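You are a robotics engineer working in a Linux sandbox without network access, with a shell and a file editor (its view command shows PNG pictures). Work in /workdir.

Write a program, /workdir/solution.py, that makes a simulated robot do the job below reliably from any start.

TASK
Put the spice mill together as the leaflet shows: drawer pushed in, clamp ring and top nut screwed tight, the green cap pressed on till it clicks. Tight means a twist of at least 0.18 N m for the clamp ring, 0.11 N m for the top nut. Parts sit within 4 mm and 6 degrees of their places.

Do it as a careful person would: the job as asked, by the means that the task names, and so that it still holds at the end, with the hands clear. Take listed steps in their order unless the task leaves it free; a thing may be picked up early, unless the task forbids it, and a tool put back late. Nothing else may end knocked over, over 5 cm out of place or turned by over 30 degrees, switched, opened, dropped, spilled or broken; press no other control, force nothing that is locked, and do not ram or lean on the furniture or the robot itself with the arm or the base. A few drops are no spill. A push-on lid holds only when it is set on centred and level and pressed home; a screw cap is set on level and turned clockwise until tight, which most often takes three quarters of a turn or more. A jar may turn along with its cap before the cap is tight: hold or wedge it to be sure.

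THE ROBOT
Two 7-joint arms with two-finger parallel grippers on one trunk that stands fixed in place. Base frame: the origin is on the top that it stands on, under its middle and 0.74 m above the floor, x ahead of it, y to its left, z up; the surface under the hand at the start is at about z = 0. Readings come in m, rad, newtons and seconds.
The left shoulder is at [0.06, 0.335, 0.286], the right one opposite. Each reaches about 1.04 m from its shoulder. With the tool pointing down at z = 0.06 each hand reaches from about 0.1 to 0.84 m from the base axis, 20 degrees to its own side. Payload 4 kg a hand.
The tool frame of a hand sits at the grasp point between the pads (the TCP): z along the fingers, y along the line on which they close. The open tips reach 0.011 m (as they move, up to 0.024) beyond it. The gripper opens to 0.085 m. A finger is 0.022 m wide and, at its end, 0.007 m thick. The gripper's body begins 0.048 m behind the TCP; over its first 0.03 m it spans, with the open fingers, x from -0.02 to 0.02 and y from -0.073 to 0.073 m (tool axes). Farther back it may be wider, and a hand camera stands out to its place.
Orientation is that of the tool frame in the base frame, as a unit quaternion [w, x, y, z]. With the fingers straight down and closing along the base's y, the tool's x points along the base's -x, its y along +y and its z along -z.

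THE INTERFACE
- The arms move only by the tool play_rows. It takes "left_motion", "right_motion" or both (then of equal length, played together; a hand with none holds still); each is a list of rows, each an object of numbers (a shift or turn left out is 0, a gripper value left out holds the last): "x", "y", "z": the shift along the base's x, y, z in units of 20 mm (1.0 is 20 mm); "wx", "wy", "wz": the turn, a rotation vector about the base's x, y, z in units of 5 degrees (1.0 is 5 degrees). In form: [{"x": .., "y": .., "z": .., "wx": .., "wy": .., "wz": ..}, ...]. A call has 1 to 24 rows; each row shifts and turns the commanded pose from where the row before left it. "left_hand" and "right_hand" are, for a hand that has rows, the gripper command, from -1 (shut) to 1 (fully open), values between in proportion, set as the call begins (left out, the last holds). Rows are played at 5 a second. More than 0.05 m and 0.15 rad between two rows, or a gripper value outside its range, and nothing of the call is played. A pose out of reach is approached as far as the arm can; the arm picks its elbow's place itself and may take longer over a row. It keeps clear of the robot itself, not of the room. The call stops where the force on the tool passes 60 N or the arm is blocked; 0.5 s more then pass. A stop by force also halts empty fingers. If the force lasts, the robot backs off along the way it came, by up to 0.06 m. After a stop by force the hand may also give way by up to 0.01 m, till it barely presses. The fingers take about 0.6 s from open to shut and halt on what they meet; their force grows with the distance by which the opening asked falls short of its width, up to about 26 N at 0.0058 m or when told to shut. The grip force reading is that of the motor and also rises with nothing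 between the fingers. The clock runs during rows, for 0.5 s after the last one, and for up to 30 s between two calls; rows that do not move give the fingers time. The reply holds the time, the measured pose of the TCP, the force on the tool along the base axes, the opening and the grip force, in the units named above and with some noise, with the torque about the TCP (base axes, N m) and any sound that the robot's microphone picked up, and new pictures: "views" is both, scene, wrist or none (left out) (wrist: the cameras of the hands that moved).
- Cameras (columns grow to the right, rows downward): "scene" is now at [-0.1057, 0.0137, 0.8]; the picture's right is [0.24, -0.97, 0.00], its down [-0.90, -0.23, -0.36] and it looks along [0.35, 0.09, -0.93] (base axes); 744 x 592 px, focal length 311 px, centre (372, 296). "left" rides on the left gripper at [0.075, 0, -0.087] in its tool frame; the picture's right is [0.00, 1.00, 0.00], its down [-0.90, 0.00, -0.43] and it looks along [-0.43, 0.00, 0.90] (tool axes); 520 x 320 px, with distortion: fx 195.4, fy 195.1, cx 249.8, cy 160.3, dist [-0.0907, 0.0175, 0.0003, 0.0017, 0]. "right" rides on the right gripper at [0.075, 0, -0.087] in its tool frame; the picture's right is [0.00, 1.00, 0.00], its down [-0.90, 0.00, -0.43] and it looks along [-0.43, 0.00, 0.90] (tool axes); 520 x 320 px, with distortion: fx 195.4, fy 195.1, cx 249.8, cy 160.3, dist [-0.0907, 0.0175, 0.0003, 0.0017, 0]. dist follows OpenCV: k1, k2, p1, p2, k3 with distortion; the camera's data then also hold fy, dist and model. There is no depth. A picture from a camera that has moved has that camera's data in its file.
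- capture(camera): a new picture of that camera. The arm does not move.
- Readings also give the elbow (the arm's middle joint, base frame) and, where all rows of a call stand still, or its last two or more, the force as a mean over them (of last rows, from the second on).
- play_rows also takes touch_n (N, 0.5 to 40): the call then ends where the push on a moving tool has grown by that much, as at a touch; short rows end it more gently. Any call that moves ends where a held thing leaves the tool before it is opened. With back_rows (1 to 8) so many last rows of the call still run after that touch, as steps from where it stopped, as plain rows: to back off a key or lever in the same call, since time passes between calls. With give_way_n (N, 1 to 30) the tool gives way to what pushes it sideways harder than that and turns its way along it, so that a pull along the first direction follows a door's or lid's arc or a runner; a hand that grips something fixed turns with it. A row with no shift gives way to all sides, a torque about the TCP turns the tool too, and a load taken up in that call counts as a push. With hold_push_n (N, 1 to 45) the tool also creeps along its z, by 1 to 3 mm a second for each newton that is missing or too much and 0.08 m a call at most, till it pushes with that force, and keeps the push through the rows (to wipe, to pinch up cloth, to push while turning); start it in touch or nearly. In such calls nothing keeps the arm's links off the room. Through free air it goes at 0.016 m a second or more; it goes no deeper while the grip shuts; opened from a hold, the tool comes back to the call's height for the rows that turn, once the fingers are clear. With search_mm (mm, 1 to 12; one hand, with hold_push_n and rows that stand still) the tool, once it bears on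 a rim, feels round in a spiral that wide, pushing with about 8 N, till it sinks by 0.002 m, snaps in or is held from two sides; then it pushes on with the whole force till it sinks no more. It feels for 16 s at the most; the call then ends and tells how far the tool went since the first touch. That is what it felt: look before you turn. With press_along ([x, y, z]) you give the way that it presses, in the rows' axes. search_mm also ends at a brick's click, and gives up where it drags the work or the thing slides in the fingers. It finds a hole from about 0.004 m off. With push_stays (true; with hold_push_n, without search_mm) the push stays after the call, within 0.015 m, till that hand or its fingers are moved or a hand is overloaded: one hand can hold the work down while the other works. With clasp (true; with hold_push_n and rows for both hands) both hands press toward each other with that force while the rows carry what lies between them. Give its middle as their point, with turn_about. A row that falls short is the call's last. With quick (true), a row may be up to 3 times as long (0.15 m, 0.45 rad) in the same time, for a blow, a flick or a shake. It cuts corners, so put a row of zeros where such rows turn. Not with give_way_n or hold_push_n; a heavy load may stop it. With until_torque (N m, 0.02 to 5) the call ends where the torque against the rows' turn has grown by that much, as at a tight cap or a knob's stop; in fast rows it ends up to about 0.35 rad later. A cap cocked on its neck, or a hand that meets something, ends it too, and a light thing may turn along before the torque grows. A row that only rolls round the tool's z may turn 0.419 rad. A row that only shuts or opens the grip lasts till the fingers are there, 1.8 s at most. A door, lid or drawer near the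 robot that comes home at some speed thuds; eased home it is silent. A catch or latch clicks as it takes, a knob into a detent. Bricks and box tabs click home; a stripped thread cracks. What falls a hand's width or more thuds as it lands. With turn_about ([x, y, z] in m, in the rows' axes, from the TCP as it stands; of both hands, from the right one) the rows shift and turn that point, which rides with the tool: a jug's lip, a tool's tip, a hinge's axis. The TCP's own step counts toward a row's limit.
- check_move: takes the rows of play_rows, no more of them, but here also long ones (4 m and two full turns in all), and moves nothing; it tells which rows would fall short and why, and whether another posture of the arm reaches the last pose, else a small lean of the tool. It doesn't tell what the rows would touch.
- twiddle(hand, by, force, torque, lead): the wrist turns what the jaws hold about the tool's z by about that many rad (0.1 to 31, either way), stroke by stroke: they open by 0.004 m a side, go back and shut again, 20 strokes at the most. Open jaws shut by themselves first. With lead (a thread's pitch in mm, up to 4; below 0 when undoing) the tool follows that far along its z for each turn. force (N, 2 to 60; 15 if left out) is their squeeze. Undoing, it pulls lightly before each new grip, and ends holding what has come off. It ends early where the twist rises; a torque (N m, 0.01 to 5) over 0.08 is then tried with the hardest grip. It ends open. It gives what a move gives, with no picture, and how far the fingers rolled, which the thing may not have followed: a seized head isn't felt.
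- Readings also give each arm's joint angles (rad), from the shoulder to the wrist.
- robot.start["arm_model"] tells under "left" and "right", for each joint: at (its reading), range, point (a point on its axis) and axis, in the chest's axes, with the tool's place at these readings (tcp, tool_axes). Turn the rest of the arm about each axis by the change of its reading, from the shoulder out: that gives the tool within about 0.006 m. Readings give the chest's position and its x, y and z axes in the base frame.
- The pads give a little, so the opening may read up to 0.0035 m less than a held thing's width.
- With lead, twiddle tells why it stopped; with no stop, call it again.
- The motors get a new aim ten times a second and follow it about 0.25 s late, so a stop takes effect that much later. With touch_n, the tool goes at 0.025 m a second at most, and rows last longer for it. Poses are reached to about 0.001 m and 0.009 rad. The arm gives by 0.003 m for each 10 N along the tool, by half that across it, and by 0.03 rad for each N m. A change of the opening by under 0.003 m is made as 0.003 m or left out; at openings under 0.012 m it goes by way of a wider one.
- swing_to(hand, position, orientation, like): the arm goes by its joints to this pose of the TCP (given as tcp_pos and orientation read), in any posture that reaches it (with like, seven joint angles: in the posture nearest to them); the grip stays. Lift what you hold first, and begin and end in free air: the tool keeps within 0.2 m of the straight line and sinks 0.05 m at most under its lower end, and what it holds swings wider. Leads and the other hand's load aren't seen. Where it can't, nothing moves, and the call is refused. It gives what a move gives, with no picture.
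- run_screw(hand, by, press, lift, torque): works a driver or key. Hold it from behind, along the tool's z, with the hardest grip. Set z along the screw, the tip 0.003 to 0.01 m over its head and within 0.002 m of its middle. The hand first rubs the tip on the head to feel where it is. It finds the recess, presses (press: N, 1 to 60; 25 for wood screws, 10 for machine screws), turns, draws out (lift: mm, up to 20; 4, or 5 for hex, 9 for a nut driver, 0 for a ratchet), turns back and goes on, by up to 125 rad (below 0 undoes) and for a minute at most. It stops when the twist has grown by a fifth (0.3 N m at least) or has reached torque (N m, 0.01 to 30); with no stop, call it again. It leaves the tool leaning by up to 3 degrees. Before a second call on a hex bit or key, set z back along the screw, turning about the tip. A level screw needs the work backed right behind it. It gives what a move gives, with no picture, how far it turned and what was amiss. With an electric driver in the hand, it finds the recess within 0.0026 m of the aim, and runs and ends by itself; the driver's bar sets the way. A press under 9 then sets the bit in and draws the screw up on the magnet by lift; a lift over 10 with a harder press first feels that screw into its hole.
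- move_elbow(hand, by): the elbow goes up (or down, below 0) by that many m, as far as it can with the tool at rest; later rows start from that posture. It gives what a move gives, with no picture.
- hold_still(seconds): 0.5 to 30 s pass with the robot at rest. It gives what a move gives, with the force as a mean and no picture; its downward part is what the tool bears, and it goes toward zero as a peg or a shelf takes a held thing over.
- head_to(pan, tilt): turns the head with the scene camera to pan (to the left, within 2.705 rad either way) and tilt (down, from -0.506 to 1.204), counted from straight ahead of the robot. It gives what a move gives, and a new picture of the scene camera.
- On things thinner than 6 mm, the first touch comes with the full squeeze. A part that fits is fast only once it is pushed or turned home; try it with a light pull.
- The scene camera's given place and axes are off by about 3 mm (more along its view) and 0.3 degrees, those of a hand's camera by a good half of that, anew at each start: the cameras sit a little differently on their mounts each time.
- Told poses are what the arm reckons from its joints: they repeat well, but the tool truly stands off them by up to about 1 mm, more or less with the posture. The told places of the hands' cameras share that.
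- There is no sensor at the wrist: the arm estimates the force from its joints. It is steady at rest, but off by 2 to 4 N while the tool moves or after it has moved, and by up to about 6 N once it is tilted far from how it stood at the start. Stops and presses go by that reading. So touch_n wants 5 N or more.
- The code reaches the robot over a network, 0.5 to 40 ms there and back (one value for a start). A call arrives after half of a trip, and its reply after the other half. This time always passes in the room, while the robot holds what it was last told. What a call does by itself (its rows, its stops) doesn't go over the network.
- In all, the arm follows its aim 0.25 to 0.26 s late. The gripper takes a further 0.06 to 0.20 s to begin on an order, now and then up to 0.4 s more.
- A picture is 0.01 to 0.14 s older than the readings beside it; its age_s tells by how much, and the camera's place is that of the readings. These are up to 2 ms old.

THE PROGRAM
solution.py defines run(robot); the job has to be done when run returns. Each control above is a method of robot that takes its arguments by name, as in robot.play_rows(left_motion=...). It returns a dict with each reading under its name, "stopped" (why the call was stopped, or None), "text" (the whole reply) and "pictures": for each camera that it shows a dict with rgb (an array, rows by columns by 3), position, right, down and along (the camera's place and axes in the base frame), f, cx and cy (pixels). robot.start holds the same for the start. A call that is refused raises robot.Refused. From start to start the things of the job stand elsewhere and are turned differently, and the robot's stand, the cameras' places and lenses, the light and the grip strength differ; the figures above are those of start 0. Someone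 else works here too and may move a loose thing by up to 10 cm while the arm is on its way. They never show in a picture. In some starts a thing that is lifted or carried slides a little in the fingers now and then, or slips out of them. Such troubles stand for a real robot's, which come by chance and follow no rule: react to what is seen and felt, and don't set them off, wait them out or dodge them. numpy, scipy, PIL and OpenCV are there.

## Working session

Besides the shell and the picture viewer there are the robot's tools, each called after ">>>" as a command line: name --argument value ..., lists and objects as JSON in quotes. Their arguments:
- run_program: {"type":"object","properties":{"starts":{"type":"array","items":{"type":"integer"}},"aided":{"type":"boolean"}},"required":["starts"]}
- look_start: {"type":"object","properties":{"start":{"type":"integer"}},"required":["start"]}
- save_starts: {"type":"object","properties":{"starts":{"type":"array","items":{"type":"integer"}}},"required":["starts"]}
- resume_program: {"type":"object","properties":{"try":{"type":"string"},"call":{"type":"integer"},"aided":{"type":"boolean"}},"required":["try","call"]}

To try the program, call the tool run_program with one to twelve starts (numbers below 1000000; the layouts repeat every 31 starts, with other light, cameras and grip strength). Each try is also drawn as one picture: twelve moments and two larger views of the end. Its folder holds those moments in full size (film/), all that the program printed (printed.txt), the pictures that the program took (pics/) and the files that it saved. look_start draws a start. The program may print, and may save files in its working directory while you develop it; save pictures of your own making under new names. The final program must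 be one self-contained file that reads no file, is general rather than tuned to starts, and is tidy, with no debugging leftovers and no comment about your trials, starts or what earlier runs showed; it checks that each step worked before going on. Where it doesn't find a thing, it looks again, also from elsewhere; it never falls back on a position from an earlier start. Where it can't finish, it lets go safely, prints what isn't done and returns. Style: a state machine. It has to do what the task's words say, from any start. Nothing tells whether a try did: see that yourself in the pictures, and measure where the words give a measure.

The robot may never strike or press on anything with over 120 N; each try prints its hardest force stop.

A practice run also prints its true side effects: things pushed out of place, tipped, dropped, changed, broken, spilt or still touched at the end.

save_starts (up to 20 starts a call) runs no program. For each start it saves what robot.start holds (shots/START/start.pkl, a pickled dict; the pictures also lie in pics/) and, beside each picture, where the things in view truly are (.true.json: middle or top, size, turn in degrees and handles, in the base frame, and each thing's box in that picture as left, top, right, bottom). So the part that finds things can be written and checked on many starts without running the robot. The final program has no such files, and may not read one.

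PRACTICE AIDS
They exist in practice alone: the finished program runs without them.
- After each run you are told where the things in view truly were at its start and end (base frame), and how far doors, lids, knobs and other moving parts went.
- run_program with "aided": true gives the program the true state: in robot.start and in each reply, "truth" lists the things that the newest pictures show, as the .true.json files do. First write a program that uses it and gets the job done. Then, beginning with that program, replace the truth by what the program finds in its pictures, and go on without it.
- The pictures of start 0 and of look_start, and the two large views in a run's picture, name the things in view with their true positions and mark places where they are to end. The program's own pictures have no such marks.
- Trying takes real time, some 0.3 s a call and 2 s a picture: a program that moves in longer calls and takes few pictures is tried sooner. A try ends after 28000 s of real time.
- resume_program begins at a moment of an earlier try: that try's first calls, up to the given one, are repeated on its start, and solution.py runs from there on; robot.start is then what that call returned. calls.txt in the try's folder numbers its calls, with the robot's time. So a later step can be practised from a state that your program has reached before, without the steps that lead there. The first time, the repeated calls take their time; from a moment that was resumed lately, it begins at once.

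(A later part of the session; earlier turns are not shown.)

View /workdir/pics/a.png

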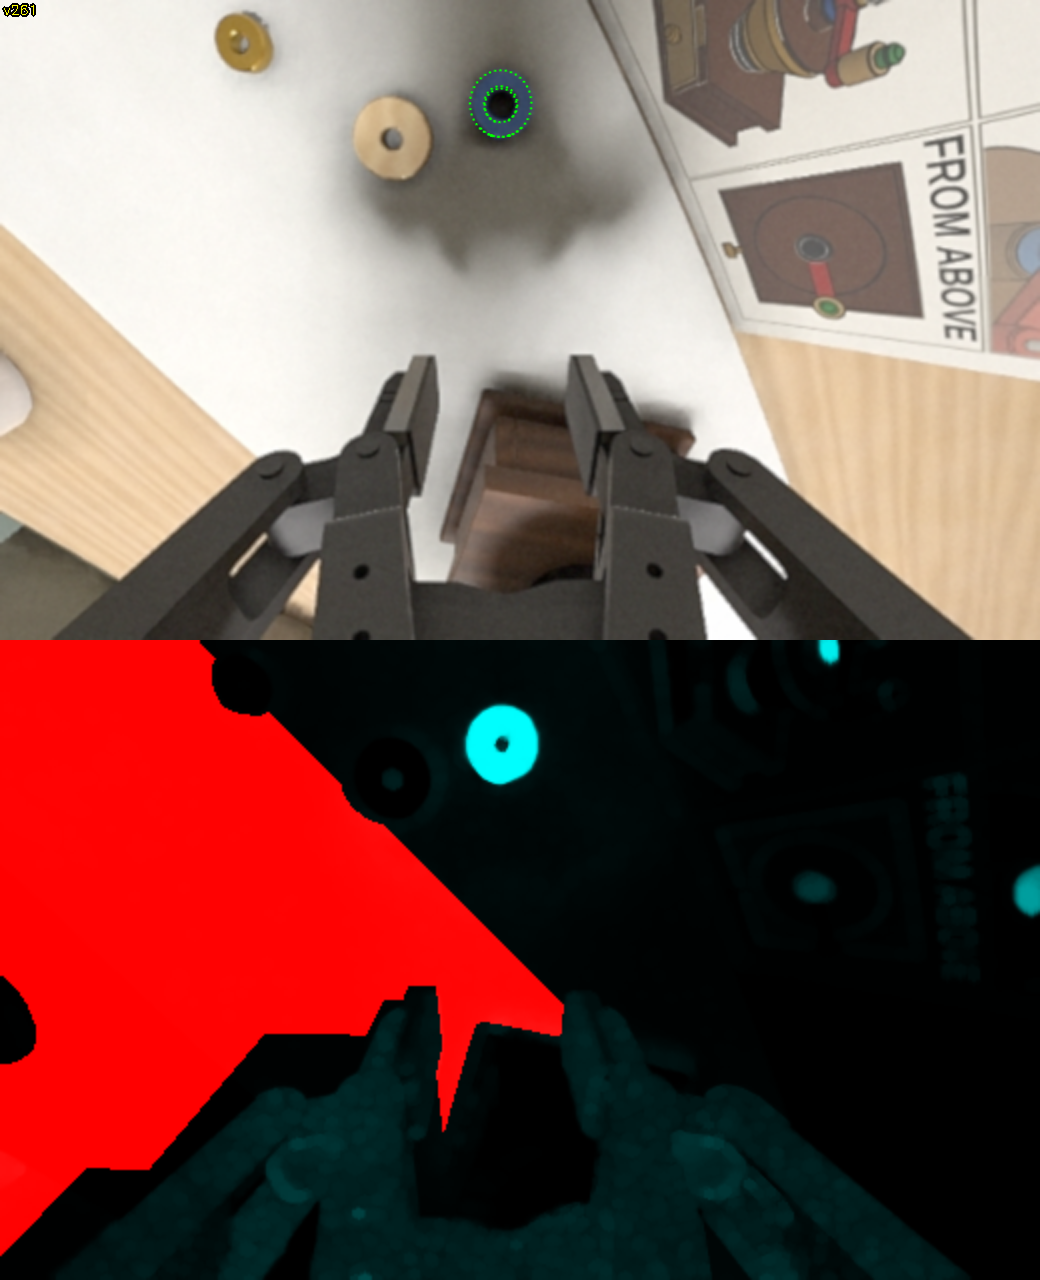

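```bash
cd /workdir; awk '$1>=423 && $1<=445' runs/037_start16/joints.txt | cut -c1-260; cat src/e_arm.py src/h_move.py
```

```text
423 1249.6 3224 play r 1 [ 143.  -221.3  127.8] [ 46  17  -4 136  -1  52  71] [-1.4  1.3  0.2] 0.0403 
424 1255.4 3233 play r 20 [ 182.8 -673.3  330. ] [-22  10  59  95  -9  79  52] [-1.   1.8 -0.3] 0.0403 
425 1261.8 3243 play l 24 [270.5 -22.9 272.1] [ 44  17 -19  94   6  70  98] [-0.2  1.4  1.3] 0.0301 
426 1265.1 3247 play l 10 [ 137.1 -140.    73.7] [ 66  41 -23  98  22  45  96] [ 0.  -1.1  0.1] 0.0301 
427 1267.4 3250 play l 9 [ 136.1 -140.4   28.5] [ 67  46 -21 100  25  39  93] [-0.5  1.4  1.4] 0.0301 
428 1268.1 3251 play l 1 [ 136.4 -140.8   28.9] [ 67  46 -21 100  25  39  93] [-0.4  1.3  1.3] 0.0301 
429 1269.2 3253 play l 3 [ 137.  -141.2   74. ] [ 66  41 -22  98  21  45  96] [-1.2  0.4  0.6] 0.0301 
430 1270.5 3255 play l 3 [ 222.4 -126.7   97.4] [ 59  39 -18  95  16  48  88] [-1.8  1.1  0.2] 0.0301 
431 1271.2 3257 play l 1 [ 221.8 -126.9   97.5] [ 59  39 -18  96  16  48  87] [-1.8 -0.2  0.6] 0.0301 
432 1272.8 3260 play l 2 [ 233.4 -205.5   96.6] [ 63  47 -18  77  16  58  88] [-0.9  0.2  0. ] 0.0301 
433 1273.5 3262 play l 1 [ 233.2 -205.3   97. ] [ 63  47 -18  78  16  57  88] [-1.5  1.3  0.4] 0.0301 
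434 1276.5 3266 play l 7 [ 136.3 -140.9   73.8] [ 66  41 -23  98  22  45  96] [-1.3  0.1  1.7] 0.0301 
435 1278.8 3269 play l 9 [ 137.  -140.3   28.9] [ 67  46 -21 100  24  39  94] [-1.2  1.7  1. ] 0.0301 
436 1279.5 3270 play l 1 [ 137.1 -140.2   28.9] [ 67  46 -21 100  24  39  94] [-1.2  1.7  1. ] 0.0301 
437 1280.8 3272 play l 4 [ 136.7 -140.5   73.6] [ 66  41 -23  98  21  45  96] [-0.5  0.9  0. ] 0.0301 
438 1282.2 3273 play l 3 [ 222.5 -127.8   97.1] [ 59  39 -18  95  15  48  88] [-1.3  0.3  0.5] 0.0301 
439 1282.9 3275 play l 1 [ 221.9 -127.8   96.6] [ 59  39 -18  95  16  48  88] [-0.8  0.7 -0.1] 0.0301 
440 1285.2 3279 play l 2 [ 234.1 -205.5   97.5] [ 63  47 -17  77  15  58  89] [ 0.4 -0.1  0.7] 0.0301 
441 1285.9 3281 play l 1 [ 234.  -205.4   97.5] [ 63  47 -17  78  15  58  89] [ 0.5 -0.1  0.7] 0.0301 
442 1288.9 3287 play l 7 [ 136.3 -140.6   73.1] [ 66  41 -23  98  22  45  96] [ 0.2 -0.2  0.2] 0.0301 
443 1291.2 3291 play l 9 [ 137.6 -140.6   28.4] [ 68  46 -20 100  23  39  94] [-0.8  0.2 -0.4] 0.0301 
444 1292.3 3293 play l 1 [ 137.6 -140.6   28.5] [ 68  46 -20 100  23  39  94] [-0.7  0.2 -0.1] 0.016 
445 1293.0 3296 play l 1 [ 137.6 -140.6   28.5] [ 68  46 -20 100  23  39  94] [-0.7  0.2 -0.1] 0.016 


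# ----------------------------------------------------------------------------
# The arms
# ----------------------------------------------------------------------------

UPPER_ARM, FOREARM, WRIST_TO_TCP = 0.421, 0.314, 0.3095
WIDEST = 0.085
MOUNT = Pose([0.075, 0, -0.087], frame([-0.43, 0, 0.9], EY))
OUT_OF_REACH = 'a pose was out of reach'


def tip_reach(opening):
    """How far the fingertips stand beyond the TCP at this opening."""
    return np.sqrt(0.05715 ** 2 - (opening / 2 - 0.0055) ** 2) - 0.0326


@functools.lru_cache(maxsize=None)
def gripper_shape(millimetres):
    half, tip = millimetres / 2, tip_reach(millimetres * MM) / MM
    blocks = [Block((-22, 22), (-38, 38), (-90, -56)), Block((-42, 42), (-42, 42), (-265, -92)),
              Block((42, 92), (-16, 16), (-120, -73)), Block((42, 77), (-49, 49), (-174, -126)),
              Block((-55, -22), (-20, 20), (-126, -82)), Block((-52, 52), (-52, 52), (-350, -265))]
    for side in (1, -1):
        blocks += [Block((-11, 11), (side * half, side * (half + 7)), (tip - 37.5, tip)),
                   Block((-9, 9), (side * (half + 7), side * (half + 14)), (tip - 38, tip - 5)),
                   Block((-20, 20), (side * (half / 2 + 5), side * (half + 31)), (-50, tip - 38)),
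                   Block((-20, 20), (side * 8, side * max(half + 31, 62)), (-92, -50))]
    return Shape(*blocks)


def gripper(opening):
    """The hand with its wrist and camera, in the tool's frame."""
    return gripper_shape(int(round(min(opening, WIDEST) / MM)))


def rolling_gripper(opening):
    """The room that the hand takes as it rolls about its fingers' axis."""
    drums = {(np.hypot(*np.abs(block.span[:2]).max(1)) / MM, *block.span[2] / MM) for block in gripper(opening).solids}
    return Shape(*[Lathe([(0, low), (radius, low), (radius, high), (0, high)]) for radius, low, high in drums])


class Hand:
    """One arm: its latest readings, the pose that it was told, and what it can reach."""

    def __init__(self, name, start):
        self.name = name
        self.side = 1 if name == 'left' else -1
        self.shoulder = np.add(start['arm_model'][name]['point'][1], start['chest position'])
        self.mount = MOUNT
        self.white = None
        self.load = None
        self.read(start)
        self.aim, self.sure = self.pose, True
        aside = level(self.shoulder) + 0.36 * heading(70 * self.side) + 0.33 * EZ
        self.rest = Pose(aside, self.unrolled(aside, -EZ) @ about(EZ, 40 * self.side))

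    @property
    def resting(self):
        return length(self.aim.p - self.rest.p) < 0.02

    def read(self, reply):
        w, x, y, z = reply[self.name + '_orientation']
        self.pose = Pose(reply[self.name + '_tcp_pos'], Rotation.from_quat([x, y, z, w]).as_matrix())
        self.force = np.array(reply[self.name + '_contact_force'])
        self.moment = np.array(reply[self.name + '_moment'])
        self.opening = reply[self.name + '_opening']
        self.joints = np.array(reply[self.name + '_joint angles'])
        self.elbow = np.array(reply[self.name + '_elbow'])

    def posture(self, p, z):
        """Elbow, wrist and the elbow's axis for a tool at p pointing along z, with the elbow up."""
        wrist = p - WRIST_TO_TCP * z
        span = np.linalg.norm(wrist - self.shoulder)
        out = (wrist - self.shoulder) / span
        hinge = unit(np.cross(EZ, out))
        run = (UPPER_ARM ** 2 - FOREARM ** 2 + span ** 2) / (2 * span)
        rise = np.sqrt(max(UPPER_ARM ** 2 - run ** 2, 0))
        return self.shoulder + run * out + rise * np.cross(out, hinge), wrist, hinge

    def links(self, pose):
        """Points along the arm, from the shoulder to the gripper's root."""
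        elbow, wrist, _ = self.posture(pose.p, pose.z)
        joints = self.shoulder, elbow, wrist, pose.p - 0.2 * pose.z
        return np.vstack([np.linspace(a, b, 8) for a, b in zip(joints, joints[1:])])

    def unrolled(self, p, z):
        """The tool's orientation with the wrist in the middle of its roll."""
        elbow, wrist, hinge = self.posture(p, z)
        y = -swung(wrist - elbow, z) @ hinge
        return np.column_stack([np.cross(y, z), y, z])

    def roll(self, pose):
        return bearing(self.unrolled(pose.p, pose.z).T @ pose.R[:, 0])

    def plain_joints(self, pose):
        """About the joint angles that reach a pose with the elbow up."""
        elbow, wrist, hinge = self.posture(pose.p, pose.z)
        upper, fore = elbow - self.shoulder, wrist - elbow
        return np.radians([-self.side * bearing(wrist - self.shoulder), 90 - bearing([upper @ np.cross(hinge, EZ), upper[2]]),
                           0, angle(upper, fore), 0, angle(fore, pose.z), self.side * self.roll(pose)])

    def strain(self, pose, roll=True):
        """How near a pose is to the arm's limits: 0 is easy, over 1 is out of reach."""
        elbow, wrist, hinge = self.posture(pose.p, pose.z)
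        span = np.linalg.norm(wrist - self.shoulder)
        outward = wrist - self.shoulder
        if np.hypot(*outward[:2]) < 0.12 or abs(bearing(outward)) > 125:
            return 2.0
        by_mast = (-self.side * bearing(outward) - 72) / 22 if self.side * wrist[1] < 0.14 else 0
        return max(0.0, (0.30 - span) / 0.047, (span - 0.64) / 0.07, by_mast,
                   (angle(wrist - elbow, pose.z) - 90) / 20, (abs(self.roll(pose)) - 100) / 42 if roll else 0)

    def straight(self, start, end, stride=0.045, sweep=0.14):
        """Poses on the straight way from start to end, one for each row."""
        spin = turn_between(start.R, end.R)
        n = int(np.ceil(max(np.linalg.norm(end.p - start.p) / stride, np.linalg.norm(spin) / sweep, 1e-3)))
        return [Pose(start.p + (end.p - start.p) * k / n, turn(spin * k / n) @ start.R) for k in range(1, n + 1)]

    def across(self, start, end):
        """Poses from start to end that go round the shoulder and keep the wrist within its roll."""
        joint = self.side * np.degrees(self.joints[6])
        first, last = self.roll(start), self.roll(end)
        if abs(first) > 145:
            first = joint + wrap(first - joint)
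        lean = turn_between(np.eye(3), swung(start.z, end.z))
        ends = [level(pose.p - WRIST_TO_TCP * pose.z - self.shoulder) for pose in (start, end)]
        radii, bearings = [length(end) for end in ends], [bearing(end) for end in ends]
        chord = np.linalg.norm(np.linspace(*ends, 20), axis=1)
        circling = chord.min() < min(*radii, 0.27) - 0.01 or abs(bearings[1] - bearings[0]) > 180

        def at(s):
            z = turn(lean * s) @ start.z
            p = start.p + (end.p - start.p) * s
            if circling:
                radius = np.interp(s, (0, 1), radii) - max(0.0, np.mean(radii) - 0.3) * np.sin(np.pi * s)
                p = level(self.shoulder + WRIST_TO_TCP * z) + radius * heading(np.interp(s, (0, 1), bearings)) + p[2] * EZ
            return Pose(p, self.unrolled(p, z) @ about(EZ, first + (last - first) * s))

        count = len(self.straight(start, end))
        for _ in range(5):
            way = [at(k / count) for k in range(1, count + 1)]
            excess = max(max(length(b.p - a.p) / 0.048, length(turn_between(a.R, b.R)) / 0.147)
                         for a, b in zip([start] + way, way))
            if excess < 1:
                break
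            count = int(count * min(excess, 2.5)) + 1
        return way


class Rig:
    """The robot's two arms and its cameras."""

    def __init__(self, robot):
        self.robot = robot
        self.left, self.right = self.hands = Hand('left', robot.start), Hand('right', robot.start)
        self.reply = robot.start
        self.middle = (self.left.shoulder + self.right.shoulder) / 2
        self.snaps = 0

    def other(self, hand):
        return self.right if hand is self.left else self.left

    def take(self, reply):
        self.reply = reply
        self.snaps += 'snap' in reply['text']
        for hand in self.hands:
            hand.read(reply)
        return reply

    def play(self, ways, grips=None, **options):
        """Takes each hand through its list of poses; gives the reason if it was stopped."""
        count = max(len(way) for way in ways.values())
        for first in range(0, count, 24):
            call = dict(options)
            for hand, way in ways.items():
                rows = []
                for k in range(first, min(first + 24, count)):
                    pose = way[min(k, len(way) - 1)]
                    step = np.concatenate([(pose.p - hand.aim.p) / 0.02,
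                                           turn_between(hand.aim.R, pose.R) / np.radians(5)])
                    rows.append(dict(zip(('x', 'y', 'z', 'wx', 'wy', 'wz'), np.round(step, 6).tolist())))
                    hand.aim = pose
                call[hand.name + '_motion'] = rows
                if grips and grips.get(hand) is not None and first == 0:
                    call[hand.name + '_hand'] = float(np.clip(2 * grips[hand] / WIDEST - 1, -1, 1))
            reply = self.take(self.robot.play_rows(**call))
            stopped = reply['stopped'] or (OUT_OF_REACH if 'out of reach' in reply['text'] else None)
            yielding = 'hold_push_n' in options or 'give_way_n' in options
            for hand in ways:
                if stopped or yielding:
                    hand.aim, hand.sure = hand.pose, False
            if stopped:
                return stopped
        return None

    def move(self, hand, pose, grip=None, stride=0.045, sweep=0.14, **options):
        return self.play({hand: hand.straight(hand.aim, pose, stride, sweep)}, {hand: grip}, **options)

    def touch(self, hand, goal, force, stride=0.005):
        """Goes straight toward the goal till the push grows by this force; gives the reason of any other stop."""
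        start, way = hand.aim, unit(goal.p - hand.aim.p)
        stopped = self.move(hand, goal, stride=stride, touch_n=force)
        if stopped and 'as much as was asked' in stopped:
            hand.aim = Pose(start.p + way * (way @ (hand.pose.p - start.p)), goal.R)
            return None
        return stopped

    def swing(self, hand, pose):
        """Brings the arm to a nearby pose with its elbow up; where its joints find no way, it keeps its posture."""
        x, y, z, w = Rotation.from_matrix(pose.R).as_quat()
        try:
            reply = self.take(self.robot.swing_to(hand=hand.name, position=pose.p.tolist(), orientation=[w, x, y, z],
                                                  like=hand.plain_joints(pose).tolist()))
        except self.robot.Refused:
            return self.move(hand, pose)
        hand.aim, hand.sure = (hand.pose, False) if reply['stopped'] else (pose, True)
        return reply['stopped']

    def twiddle(self, hand, **options):
        reply = self.take(self.robot.twiddle(hand=hand.name, **options))
        hand.aim, hand.sure = hand.pose, False
        return reply

    def grip(self, hand, opening):
        return self.play({hand: [hand.aim]}, {hand: opening})

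    def look(self, hand):
        """A picture from a hand's camera, with the hand's own fingers masked."""
        picture = self.take(self.robot.play_rows(**{hand.name + '_motion': [{}]}, views='wrist'))['pictures'][hand.name]
        tool = Pose(hand.pose.p, told_camera(picture).R @ MOUNT.R.T)
        view = View(picture, tool @ hand.mount)
        view.tool, view.white = tool, hand.white
        return view.masked([tool(block.corners) for block in gripper(hand.opening).solids if block.span[2, 1] > -0.065])

    def overview(self, pan):
        """A picture from the head's camera, turned by so many degrees."""
        return View(self.take(self.robot.head_to(pan=float(np.radians(pan)), tilt=1.2))['pictures']['scene'])


# ----------------------------------------------------------------------------
# Moving the hands
# ----------------------------------------------------------------------------


def expect_no_stop(stopped):
    if stopped:
        raise Mishap(stopped)


class Mover:
    """Takes the hands from place to place."""

    def __init__(self, robot):
        self.rig = Rig(robot)
        self.world = World(self.rig)
        self.planner = Planner(self.world)

    def park(self, hand):
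        if not hand.resting:
            self.travel(hand, hand.rest, alone=False)

    def travel(self, hand, goal, opening=None, alone=True):
        """Takes a hand to the goal by a free way, with the other one parked unless it is needed where it is."""
        if alone:
            self.park(self.rig.other(hand))
        if opening is not None and opening < hand.opening - 0.01:
            expect_no_stop(self.rig.grip(hand, opening))
        way = self.world.route(hand, goal, max(hand.opening, opening or 0))
        if way is None:
            raise Mishap('there is no free way for the %s hand' % hand.name)
        stopped = self.rig.play({hand: way}, {hand: opening})
        roomy = self.world.way_room(hand, [hand.pose, goal], hand.opening) >= 0.02
        if not (roomy and stopped == OUT_OF_REACH and length(goal.p - hand.pose.p) < 0.06):
            expect_no_stop(stopped)
        if roomy and ((abs(hand.joints[2]) > 0.5 and goal is not hand.rest) or not hand.sure):
            expect_no_stop(self.rig.swing(hand, goal))
        if length(hand.pose.p - goal.p) > 4 * MM:
            expect_no_stop(self.rig.grip(hand, opening))
        if length(hand.pose.p - goal.p) > 4 * MM or length(turn_between(hand.pose.R, goal.R)) > 0.04:
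            hand.aim, hand.sure = hand.pose, False
            raise Mishap('the %s hand fell short of its goal' % hand.name)

    def slide(self, hand, goal, opening=None, stride=0.015):
        expect_no_stop(self.rig.move(hand, goal, opening, stride))

    def advance(self, hand, goal, force=10, stride=0.005):
        """Goes straight to the goal or till something is touched; gives how far short it ended."""
        way = unit(goal.p - hand.aim.p)
        expect_no_stop(self.rig.touch(hand, goal, force, stride))
        return float((goal.p - hand.pose.p) @ way)

    def back_off(self, hand, opening, distance=Planner.APPROACH):
        """Opens the fingers and draws them back along themselves."""
        expect_no_stop(self.rig.grip(hand, opening))
        self.slide(hand, hand.aim.shifted(-distance * hand.aim.z))
```

```bash
cd /workdir; cat src/f_plan.py
```

```text
# ----------------------------------------------------------------------------
# What stands where, and planning grasps and ways between it
# ----------------------------------------------------------------------------

POST = Shape(Lathe([(0, 0), (62, 0), (62, 420), (0, 420)]))
POST_CORE = Shape(Lathe([(0, 0), (48, 0), (48, 300), (0, 300)]))
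MILL_ROOM = Shape(Lathe([(0, -20), (105, -20), (105, 60), (0, 60)]))
DRAWER_ROOM = Shape(Block((-62, 62), (-205, -60), (-20, 60)))
CRUISE, SPARE = 0.075, 0.014
DRAWER_OUT, DRAWER_LEFT = 0.112, 0.03
PITCHES = range(-165, 181, 15)


class Mishap(Exception):
    """A step did not go as it should."""


class World:
    """The board, the leaflet and the parts, as last seen."""

    def __init__(self, rig):
        self.rig = rig
        self.parts = {part.name: part for part in mill_parts()}
        self.box = self.parts['box']
        self.in_holder = self.parts['spindle']
        self.holder = None
        self.board = Pose()
        self.clutter = None
        self.reserved = []
        self.fixtures = {'post': (POST, Pose())}
        for hand in rig.hands:
            self.fixtures[hand.name + ' arm'] = (POST, Pose(level(hand.shoulder)))

    def fitted(self):
        return [part for part in self.parts.values() if part.fitted]

    def note(self, part, pose, before=None):
        """Records where a loose part lies; of poses that look alike, the upright one or that nearest to `before`."""
        if part is self.box and before:
            pose = pose @ Pose(R=about(EZ, 90 * round(wrap(before.yaw - pose.yaw) / 90)))
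        if part.reversible and pose.tilt > 90:
            pose = pose.turned(about(pose.R[:, 0], 180), pose(part.shape.middle))
        part.pose = pose
        if part is self.in_holder:
            self.holder = Pose(pose.p)
            self.fixtures['holder'] = (HOLDER, self.holder)

    def move_mill(self, pose):
        """Records a new pose of the box, with all that is on it."""
        change = pose @ self.box.pose.inv
        for part in self.fitted():
            part.pose = change @ part.pose
        self.box.pose = pose

    def turn_crank(self, degrees):
        """Records a turn of the crank, with the knob and the cap on it."""
        hub = self.parts['crank'].pose.p
        for part in self.fitted():
            if part.name == 'crank' or part.seat[0]:
                part.pose = part.pose.turned(about(EZ, degrees), hub)

    def crank_bearing(self):
        """Which way the crank's pin lies from the mill's axis."""
        return bearing(self.parts['crank'].pose(PIN) - self.seat(self.parts['crank']).p)

    def mill_top(self):
        return max([BOARD_TOP] + [part.pose(part.shape.points)[:, 2].max() for part in self.fitted()])

    def seat(self, part):
        """A part's place on the mill; over the lid it goes by the lid's bore or the crank's pin as they were seen."""
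        seat = self.box.pose @ Pose(np.array(part.seat) * MM)
        lid, crank = self.parts['lid'], self.parts['crank']
        if part.seat[0] and crank.fitted:
            seat.p[:2] = crank.pose(PIN)[:2]
        elif part.seat[2] > lid.seat[2] and lid.fitted:
            seat.p[:2] = lid.pose.p[:2]
        return seat

    def inside_board(self, points):
        """How far these points lie inside the board's outline."""
        return (BOARD.high[:2] - np.abs(self.board.inv(points)[..., :2])).min(-1)

    def outward(self, point):
        """The way out over the board's nearest edge."""
        local = self.board.inv(point)[:2]
        axis = np.argmin(BOARD.high[:2] - np.abs(local))
        return self.board.R[:, axis] * np.sign(local[axis])

    def ground(self, points, margin=0.0):
        return np.where(self.inside_board(points) > -margin, BOARD_TOP, 0.0)

    def standing(self, without=()):
        held = [hand.load.part for hand in self.rig.hands if hand.load]
        return [(part.shape, part.pose) for part in self.parts.values()
                if part.pose and part not in without and part not in held]

    def obstacles(self, hand=None, without=()):
        things = self.standing(without) + list(self.fixtures.values()) + [(self.clutter, Pose())] * bool(self.clutter)
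        if hand:
            other = self.rig.other(hand)
            things.append((gripper(other.opening), other.pose))
        return things

    def silhouettes(self, without=None):
        """The points of each known thing that cannot be the one looked for."""
        fixtures = [thing for name, thing in self.fixtures.items() if name != 'holder' or without is not self.in_holder]
        return [pose((POST_CORE if shape is POST else shape).points) for shape, pose in self.standing([without]) + fixtures]

    def room(self, shape, pose, things, most=0.02):
        """The gap between a shape and the nearest of these things, as far as it is under `most`."""
        return min([most] + [gap_between(shape, pose, *thing, most) for thing in things])

    def headroom(self, shape, pose):
        points = pose(shape.points)
        return float((points[:, 2] - self.ground(points, 2 * MM)).min())

    def way_room(self, hand, way, opening, alone=False):
        """The least gap round a hand and its load on a way; `alone` leaves the other hand out."""
        things = self.obstacles(None if alone else hand)
        bodies = [(gripper(opening), Pose())] + ([(hand.load.part.shape, hand.load.hold)] if hand.load else [])
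        return min(min(self.room(shape, tool @ hold, things), self.headroom(shape, tool @ hold))
                   for tool in way for shape, hold in bodies)

    def route(self, hand, goal, opening):
        """The lowest way to the goal that keeps clear of everything, or None."""
        start = hand.aim
        bodies = [(gripper(opening), Pose())] + ([(hand.load.part.shape, hand.load.hold)] if hand.load else [])
        at_ends = self.way_room(hand, [start, goal], opening)
        wanted = min(0.015, 0.7 * at_ends, at_ends - MM)
        floor = max(start.p[2], goal.p[2]) if length(goal.p - start.p) < 0.1 else max(
            tool.p[2] + CRUISE - (tool @ hold)(shape.points)[:, 2].min()
            for tool in (start, goal) for shape, hold in bodies)
        ways = []
        for height in [min(floor, start.p[2], goal.p[2])] * (length(goal.p - start.p) < 0.1) + [
                floor + 0.04 * k for k in range(10)]:
            up, over = (tool.shifted(EZ * max(0.0, height - tool.p[2])) for tool in (start, goal))
            way = hand.across(up, over)
            if up.p[2] > start.p[2] + MM:
                way = hand.straight(start, up) + [up] + way
            if over.p[2] > goal.p[2] + MM:
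                way = way + [over] + hand.straight(over, goal)
            halves = [Pose((a.p + b.p) / 2, b.R) for a, b in zip([start] + way, way)]
            if self.way_room(hand, way + halves, opening) >= wanted:
                ways.append((max(hand.strain(tool, roll=False) for tool in way), len(ways), way))
                if ways[-1][0] < 1:
                    break
        return min(ways)[2] if ways else None

    def free_spots(self, part, count):
        """Flat places within easy reach of both hands where there is most room around a part."""
        spots = np.array([self.board([x, y, 0]) for x in np.arange(-0.26, 0.13, 0.02)
                          for y in np.arange(-0.4, 0.41, 0.02)])
        spots[:, 2] = self.ground(spots)
        spread = np.linalg.norm(level(part.shape.points - part.shape.middle), axis=1).max()
        spots = spots[np.abs(self.inside_board(spots)) > spread + 0.01]
        room = np.full(len(spots), 0.07 + spread)
        for shape, pose in self.obstacles(without=[part]) + self.reserved:
            outline = pose(shape.points[::3])[:, :2]
            room = np.minimum(room, np.linalg.norm(spots[:, None, :2] - outline, axis=2).min(1))
            room[shape.distance(pose.inv(spots + 5 * MM * EZ)) < 0] = 0
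        awkward = np.array([sum(max(0, hand.strain(Pose(spot + 0.02 * EZ, frame(-EZ, EX)), roll=False) - 0.5)
                                for hand in self.rig.hands) for spot in spots])
        spots, room, awkward = (values[room > spread + 6 * MM] for values in (spots, room, awkward))
        merit = room - 0.02 * np.minimum(awkward, 3) + 2 * spots[:, 2] - 0.03 * np.linalg.norm(spots - part.middle, axis=1)
        chosen = []
        for spot in spots[np.argsort(-merit)]:
            if len(chosen) < count and all(length(spot - other) > 0.05 for other in chosen):
                chosen.append(spot)
        return chosen


@dataclass(eq=False)
class Grasp:
    """A way to hold a part: `hold` is the part's pose in the tool's frame."""
    part: Part
    handle: Handle
    hand: Hand
    hold: Pose
    pitch: float
    opening: float = WIDEST

    @property
    def width(self):
        return self.handle.width * MM

    @property
    def held(self):
        """Whether the fingers stand as far apart as the handle is wide."""
        return max(1.5 * MM, self.width - self.handle.give * MM) < self.hand.opening < self.width + 2.5 * MM

    def tool(self, pose):
        """The tool's pose when the part has this one."""
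        return pose @ self.hold.inv

    def shifted(self, shift):
        return replace(self, hold=self.hold.shifted(shift))


def tool_axes(part, handle, pitches):
    """Orientations of the tool, in the part's frame, that close across a handle."""
    first = bearing(part.pose.R.T @ np.cross(EZ, part.pose.z)) if part.pose.tilt > 3 else 0
    for side in first + np.arange(0, 360, 15) if handle.wall is None else (handle.wall, handle.wall + 180):
        closing = heading(side)
        for pitch in pitches:
            z = about(closing, pitch) @ -EZ
            R = np.column_stack([np.cross(closing, z), closing, z])
            if abs((part.pose.R @ closing)[2]) < 0.45 and angle(part.pose.R @ z, -EZ) < 68:
                yield R, pitch


def plain_hold(handle, R):
    """The part's pose in a tool so turned whose fingertips are at the handle's lower end."""
    return Pose(handle.point(handle.low) - R[:, 2] * tip_reach(handle.width * MM), R).inv


def other_holds(handle, R, pitch):
    """Shifts from the plain hold that leave enough of the handle between the pads, and how weak each is."""
    if pitch == 0:
        return np.outer([0, 1.5 * MM, 3 * MM], EZ), np.zeros(3)
    line = np.outer(np.linspace(-1, handle.high - handle.low, 12), R[2]) * MM
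    shifts = grid(1, 10, 0, 8) - 4 * MM * EZ - line.mean(0)
    inside = (line + shifts[:, None]) / MM
    cover = np.clip(np.minimum(11 - np.abs(inside[..., 0]), -inside[..., 2]), 0, 3.5).mean(1)
    weakness = 0.4 * (3.5 - cover) + 0.01 * np.linalg.norm(inside.mean(1) + 6 * EZ, axis=1)
    order = [k for k in np.argsort(weakness) if cover[k] > 1.2]
    return shifts[order], weakness[order]


class Planner:
    """Chooses the hand and the grasp for taking a part from where it is to one of several poses."""

    APPROACH = 0.045

    def __init__(self, world):
        self.world = world

    def ease(self, hand, tool):
        """The cost of reaching for this pose; infinite where the arm cannot."""
        strain = max(hand.strain(tool), hand.strain(tool.shifted(-self.APPROACH * tool.z)))
        return strain + length(level(tool.p - hand.shoulder)) if strain < 1 else np.inf

    def pads_clear(self, grasp, shifts, pose):
        """For each of these shifts of a part in the fingers, whether the pads stay off the ground."""
        tip, half = tip_reach(grasp.width), grasp.width / 2
        points = list(itertools.product((-0.011, 0.011), (-half - 0.01, -half, half, half + 0.01), (tip, tip - 0.03)))
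        if abs(self.world.inside_board(pose.p)) < 0.05:
            outline = np.vstack([gripper(grasp.width + spare).points for spare in (0, SPARE / 2)])
            points = np.vstack([points, outline[outline[:, 2] > tip - 0.025]])
        points = grasp.tool(pose)(points - shifts[:, None])
        return (points[..., 2] - self.world.ground(points, 2 * MM)).min(1) > 0.6 * MM

    def room(self, grasp, pose):
        """The least gap round the open hand on its way in to a part with this pose."""
        world, tool, shape = self.world, grasp.tool(pose), gripper(grasp.opening)
        if world.headroom(shape, tool) < 0 or gap_between(shape, tool, grasp.part.shape, pose, MM) < 0:
            return -1.0
        things = world.obstacles(without=[grasp.part])
        return min(world.room(shape, tool.shifted(-back * tool.z), things) for back in (0, 0.02, self.APPROACH))

    def options(self, part, handles, pitches):
        """Grasps within reach, the easiest first."""
        found = []
        for handle, hand in itertools.product(handles, self.world.rig.hands):
            for R, pitch in tool_axes(part, handle, pitches):
                grasp = Grasp(part, handle, hand, plain_hold(handle, R), pitch)
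                tool = grasp.tool(part.pose)
                found.append((self.ease(hand, tool) + angle(tool.z, -EZ) / 60 + 0.2 * hand.resting, grasp))
        return sorted(found, key=by_cost)

    def choose(self, part, handles, pitches, goals=None):
        """The best grasp and where it takes the part; `goals(grasp)` lists the poses that would do, with their costs."""
        best = (np.inf, None, None)
        for cost, plain in self.options(part, handles, pitches):
            if cost >= best[0]:
                break
            shifts, weakness = other_holds(plain.handle, plain.hold.R.T, plain.pitch)
            clear = self.pads_clear(plain, shifts, part.pose)
            shifts, weakness = shifts[clear], weakness[clear]
            if not clear.any():
                continue

            @functools.lru_cache(maxsize=None)
            def take(k):
                grasp = plain.shifted(shifts[k])
                return cost + weakness[k] + self.crowding(grasp, part.pose), grasp

            least, firmest = take(0)
            if goals is None:
                best = min(best, (least, firmest, None), key=by_cost)
            elif least < best[0]:
                ends = [(extra + self.ease(plain.hand, firmest.tool(goal)), goal) for extra, goal in goals(firmest)]
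                for extra, goal in sorted(ends, key=by_cost):
                    clear = least + extra < best[0] and self.pads_clear(plain, shifts, goal)
                    total, grasp = take(np.argmax(clear)) if np.any(clear) else (np.inf, None)
                    if total + extra < best[0]:
                        best = min(best, (total + extra + self.tightness(self.room(grasp, goal)), grasp, goal), key=by_cost)
        return best[1:]

    def crowding(self, grasp, pose):
        """Sets how wide the hand opens for a grasp, and gives the cost of the things around it."""
        costs = []
        for spare, cost in ((SPARE, 0), (SPARE / 2, 0.4)):
            grasp.opening = min(WIDEST, grasp.width + spare)
            costs.append((cost + self.tightness(self.room(grasp, pose)), grasp.opening))
            if costs[-1][0] < 0.4:
                break
        cost, grasp.opening = min(costs)
        return cost

    @staticmethod
    def tightness(room):
        return np.inf if room < 1.5 * MM else 2 * max(0.0, 1 - room / 0.012) ** 2

    def easiest(self, grasp, goals):
        """Of these poses with their costs, the best one for setting down what is held."""
        shape, things = gripper(grasp.opening), self.world.obstacles()
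        best = (np.inf, None)
        for cost, goal in sorted(((cost + self.ease(grasp.hand, grasp.tool(goal)), goal) for cost, goal in goals), key=by_cost):
            if cost < best[0]:
                tool = grasp.tool(goal)
                room = min(self.world.room(shape, tool, things, 0.008), self.world.headroom(shape, tool) + 0.008)
                best = min(best, (cost + (0.008 - room) / MM, goal), key=by_cost)
        return best[1]

    def stagings(self, part):
        """For any grasp, poses of a part on free spots: upright, so nearly that it rights itself, or else on its side."""
        shape, box = part.shape, self.world.box
        if part.name == 'spindle':
            return lambda grasp: [(0, Pose(self.world.holder.p, about(EZ, yaw))) for yaw in range(0, 360, 30)]
        spots = self.world.free_spots(part, 5)
        tipping = bearing([shape.middle[2], shape.points[shape.points[:, 2] < MM, 0].max()]) * part.round
        stances = [(tilt / 25, tilt) for tilt in (0, 15, 30) if tilt <= max(0, tipping - 20)]
        stances += [(5, 90)] * (part.pose.tilt > 60) + [(5.5, 105)] * (part.pose.tilt > 120)

        def goals(grasp):
            found = []
            for cost, tilt in stances if grasp.pitch else stances[:1]:
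                R = about(grasp.hold.R[1], -tilt * np.sign(grasp.pitch))
                lean = angle(R @ grasp.hold.R[2], -EZ)
                foot = level(R @ shape.middle) + EZ * (shape.points @ R[2]).min()
                for (rank, spot), yaw in itertools.product(enumerate(spots), range(0, 360, 30) if lean < 68 else ()):
                    askew = abs(wrap(yaw - box.pose.yaw)) / 90 if part.name == 'drawer' else 0
                    found.append((cost + lean / 60 + 0.1 * rank + askew, Pose(spot, about(EZ, yaw)) @ Pose(-foot, R)))
            return found

        return goals

    def site(self):
        """Where to build the mill, and the parts that have to be cleared from there."""
        world, box = self.world, self.world.box
        drawer = world.parts['drawer']
        sites = [(0.6, Pose(world.board([x, y, BOARD_TOP]), about(EZ, yaw)))
                 for x in np.arange(-0.07, 0.071, 0.02) for y in np.arange(-0.34, 0.341, 0.02)
                 for yaw in range(0, 360, 15) if abs(world.board([x, y, 0])[1]) < 0.16]
        if box.pose.tilt < 1 and world.inside_board(box.pose(BOX.solids[0].corners)).min() > -0.01:
            sites.append((0, box.pose))
        loose = [part for part in world.parts.values() if part is not box and part.pose]
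        outlines = [(part, part.pose(part.shape.points[::4])) for part in loose]
        outlines += [(None, pose(shape.points[::4])) for shape, pose in world.obstacles(without=world.parts.values())]
        outlines = [(part, points[points[:, 2] < 0.15]) for part, points in outlines]
        ranked = []
        for cost, site in sites:
            cost += 3 * length(level(site.p) - [0.32, 0, 0]) + length(site.p - box.pose.p)
            blockers = []
            for part, points in outlines:
                local = level(site.inv(points))
                gap = np.hypot(local[:, 0], local[:, 1]).min() - MILL_ROOM.high[0]
                if part is not drawer:
                    gap = min(gap, DRAWER_ROOM.distance(local).min())
                cost += 0.3 * np.clip(1 - gap / 0.04, 0, 1)
                if gap < 0:
                    cost += np.inf if part is None else 1
                    blockers.append(part)
            ranked.append((cost, len(ranked), site, blockers))
        for cost, _, site, blockers in sorted(ranked):
            if np.isfinite(cost) and self.workable(site):
                return site, blockers
        raise Mishap('there is no place to build the mill')

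    def workable(self, site):
        """Whether both hands can work over a box standing here, and the left or right one at its drawer."""
        hands, drawer = self.world.rig.hands, self.world.parts['drawer']
        if any(hand.strain(Pose(site(height * EZ), frame(-EZ, EX)), roll=False) > 0.4
               for hand in hands for height in (0.08, 0.3)):
            return False
        front = drawer.handles[0].point(10) + np.array(drawer.seat) * MM
        hand = min(hands, key=lambda hand: length(hand.shoulder - drawer.middle))
        tools = [[site @ Pose(front - out * EY, frame(-EZ, side * EX)) for out in (DRAWER_OUT, 0)] for side in (1, -1)]
        return all(hand.strain(tool, roll=False) < 0.6 for tool in tools[0]) and all(
            self.world.room(gripper(0.02), pair[0], self.world.fixtures.values()) > 0.015 for pair in tools)

    def spin(self, grasp):
        """The turn of a round part on its seat that leaves the hand at ease, its camera toward the mill's axis."""
        seat = self.world.seat(grasp.part)
        inward = level(self.world.box.pose.p - seat.p)

        def cost(R):
            tool = grasp.tool(Pose(seat.p, R))
            facing = angle(tool.R[:, 0], inward) / 90 if grasp.part.seat[0] else 0
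            return grasp.hand.strain(tool) + abs(grasp.hand.roll(tool)) / 150 + facing

        return min((about(EZ, a) for a in range(0, 360, 15)), key=cost)

    def drawer_push(self, out):
        """The hand and the pose in which its shut fingers stand before the drawer's knob, that far out."""
        tools = [self.world.box.pose @ Pose([0, -0.094 - out, 0.022 + tip_reach(0)], frame(-EZ, side * EX))
                 for side in (1, -1)]
        return min(itertools.product(self.world.rig.hands, tools), key=lambda option: self.ease(*option))

    def crank_way(self, degrees):
        """The hand and the poses in which its fingers, either side of the knob, lead the crank round so far."""
        world, knob = self.world, self.world.parts['knob']
        crank, handle = world.parts['crank'], knob.handles[0]
        hub = world.seat(crank).p
        height = world.seat(knob).p[2] - hub[2] + handle.low * MM + tip_reach(handle.width * MM)
        yaws = world.crank_bearing() + np.linspace(0, degrees, int(abs(degrees) / 5) + 2)
        ways = [[Pose(hub, about(EZ, yaw)) @ Pose(PIN + height * EZ, frame(-EZ, side * EX)) for yaw in yaws]
                for side in (1, -1)]
        cost, hand, way = min(((max(self.ease(hand, tool) for tool in way), hand, way)
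                               for hand in world.rig.hands for way in ways), key=by_cost)
        return (hand, way) if np.isfinite(cost) or abs(degrees) < 20 else self.crank_way(degrees / 2)

    def crank_stops(self):
        """Poses, with their costs, in which shut fingers stand in the crank's way."""
        crank = self.world.parts['crank']
        axis = self.world.seat(crank).p + 7 * MM * EZ
        for ahead in range(35, 326, 15):
            side = crank.pose.yaw - ahead
            for cost, R in slanting(side + 180):
                yield cost + ahead / 1000, Pose(axis + PIN[0] * heading(side) - (tip_reach(0) - 10 * MM) * R[:, 2], R)

    def box_stops(self):
        """Poses, with their costs, in which shut fingers stand by a corner of the box, where it would swing out."""
        tips = np.array(list(itertools.product((-0.011, 0.011), (-0.007, 0.007), [tip_reach(0)])))
        for quarter in range(4):
            side = self.world.box.pose @ Pose(R=about(EZ, 90 * quarter))
            for cost, R in slanting(bearing(side.R[:, 1])):
                ahead = tips @ R.T @ side.R[:, 1]
                yield cost, Pose(side([0.044, -0.062, 0.058]) - R @ tips[ahead > ahead.max() - MM].mean(0), R)

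    def over(self, hand, part):
        """The tool's pose with the fingers round a part on its seat."""
        handle = part.handles[0]
        p = self.world.seat(part)(handle.point(handle.low)) + tip_reach(handle.width * MM) * EZ
        return Pose(p, hand.unrolled(p, -EZ))

    def stop(self, hand, part):
        """Where a hand can keep the mill from turning along while the other one screws this part down, or None."""
        world, shape = self.world, gripper(0)
        stops = self.crank_stops() if world.parts['crank'].fitted else self.box_stops()
        things = world.obstacles(without=[world.box, world.parts['drawer']])
        mill = [(BOX, world.box.pose), (DRAWER, world.parts['drawer'].pose)]
        other = world.rig.other(hand)
        turning = self.over(other, part)
        things.append((rolling_gripper(part.handles[0].width * MM + SPARE), turning))
        best = (np.inf, None)
        for cost, tool in sorted(((cost + self.ease(hand, tool), tool) for cost, tool in stops), key=by_cost):
            if cost < best[0] and hand.side * (tool.p - WRIST_TO_TCP * tool.z - turning.p)[1] > 0.03 and (
                    np.linalg.norm(hand.links(tool)[:, None] - other.links(turning), axis=2).min() > 0.15):
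                way = [tool, tool.shifted(-self.APPROACH * tool.z)]
                room = min(min(world.room(shape, pose, things, 0.012), world.headroom(shape, pose)) for pose in way)
                if room > 5 * MM and world.room(shape, tool, mill, MM) > 0:
                    best = min(best, (cost + self.tightness(room), tool), key=by_cost)
        return best[1]


def slanting(course):
    """Orientations of the tool, with their costs, that point about this way (degrees) and somewhat down."""
    for slope, skew, roll in itertools.product(range(10, 56, 9), (0, 25, -25, 50, -50), range(-135, 181, 45)):
        z = heading(course + skew) * np.cos(np.radians(slope)) - EZ * np.sin(np.radians(slope))
        yield abs(skew) / 100 + abs(roll) / 300, frame(z, EZ) @ about(EZ, roll)
```

```bash
cd /workdir; head -c 1500 runs/037_start17/calls.txt; echo; sed -n '100,103p' runs/037_start17/calls.txt | cut -c1-600; cat runs/037_start17/pics/302_right.json; ls runs/037_start17/pics | wc -l; ls runs/037_start17/film; grep -n "covered\|masked" src/*.py; python3 -c "import cv2;print(cv2.__version__)"
```

```text
1 4.8 s play_rows
2 10.1 s play_rows
3 10.8 s play_rows
4 12.1 s head_to
5 16.8 s play_rows
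6 17.5 s play_rows
7 18.8 s play_rows
8 19.5 s play_rows
9 20.8 s play_rows
10 21.5 s play_rows
11 22.8 s play_rows
12 23.5 s play_rows
13 25.4 s play_rows
14 26.9 s play_rows
15 30.6 s play_rows
16 34.3 s play_rows
17 35.0 s play_rows
18 36.3 s play_rows
19 37.0 s play_rows
20 38.9 s play_rows
21 40.4 s play_rows
22 41.7 s play_rows
23 42.4 s play_rows
24 44.3 s play_rows
25 45.1 s play_rows
26 75.9 s play_rows
27 77.3 s play_rows
28 82.2 s play_rows
29 82.9 s play_rows
30 90.5 s play_rows
31 91.2 s play_rows
32 98.5 s play_rows
33 99.2 s play_rows
34 100.3 s play_rows
35 104.8 s play_rows
36 107.9 s play_rows
37 109.5 s play_rows
38 110.7 s play_rows
39 111.8 s play_rows
40 114.1 s play_rows
41 115.0 s play_rows
42 116.3 s play_rows
43 117.4 s play_rows
44 118.2 s play_rows
45 121.5 s play_rows
46 122.3 s play_rows
47 125.7 s play_rows
48 128.3 s swing_to
49 129.0 s play_rows
50 134.0 s play_rows
51 139.5 s play_rows
52 140.2 s play_rows
53 143.0 s swing_to
54 143.8 s play_rows
55 147.2 s play_rows
56 147.9 s play_rows
57 151.3 s play_rows
58 154.4 s swing_to
59 155.2 s play_rows
60 160.8 s play_rows
61 161.5 s play_rows
62 163.4 s play_rows
63 165.8 s swing_to
64 166.6 s play_rows
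65 171.1 s play_rows
66 171.8 s play_rows
67 179.6 s play_rows
68 180.7 s play_rows
69 183.0 s play_rows
70 184.1 s play_rows
71 184.8 s play_rows
72 186.0 s play_rows
73 190.4 s play_rows
74 191.2 s play_
100 246.9 s play_rows
101 250.6 s play_rows
102 252.9 s play_rows
103 254.5 s play_rows
{"position": [0.4277, 0.25, 0.1914], "right": [0.847, -0.5317, 0.001], "down": [-0.4799, -0.7637, 0.4319], "along": [-0.2289, -0.3663, -0.9019], "f": 195.4, "cx": 249.8, "cy": 160.3, "fy": 195.1, "dist": [-0.0907, 0.0175, 0.0003, 0.0017, 0], "model": "radial", "age_s": 0.04}126
00_0s.png
01_23s.png
02_76s.png
03_105s.png
04_134s.png
05_171s.png
06_201s.png
07_258s.png
08_324s.png
09_413s.png
10_552s.png
11_680s.png
src/c_view.py:47:    def covered(self, bodies):
src/c_view.py:49:        covered = np.zeros(self.clear.shape, np.uint8)
src/c_view.py:53:                cv2.fillConvexPoly(covered, cv2.convexHull(np.round(self.pixels(ahead)).astype(np.int32)), 1)
src/c_view.py:54:        return cv2.dilate(covered, np.ones((3, 3), np.uint8)) > 0
src/c_view.py:56:    def masked(self, bodies):
src/c_view.py:59:        view.clear, view.screens = self.clear & ~self.covered(bodies), []
src/e_arm.py:229:        """A picture from a hand's camera, with the hand's own fingers masked."""
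src/e_arm.py:234:        return view.masked([tool(block.corners) for block in gripper(hand.opening).solids if block.span[2, 1] > -0.065])
src/g_find.py:45:        shown = view.masked(others).shows(uv) & beside & (unit(view.camera.p - cells)[..., 2] > 0.55)
src/g_find.py:67:        self.views = [view.masked(others) for view in views]
src/g_find.py:76:        self.telling = {view: view.likeness(self.colour) * (view.clear & ~view.covered(heaps))
src/j_fit.py:42:        fit = find_shape(part.shape, view.masked([]), [grasp.hold], grid(1, 12, 0, 0), prior, view.tool, margin=HOLD_MARGIN)
src/j_fit.py:61:        fit = find_shape(part.shape, view.masked([]), poses, shifts, prior, view.tool, margin=HOLD_MARGIN)
4.12.0
```

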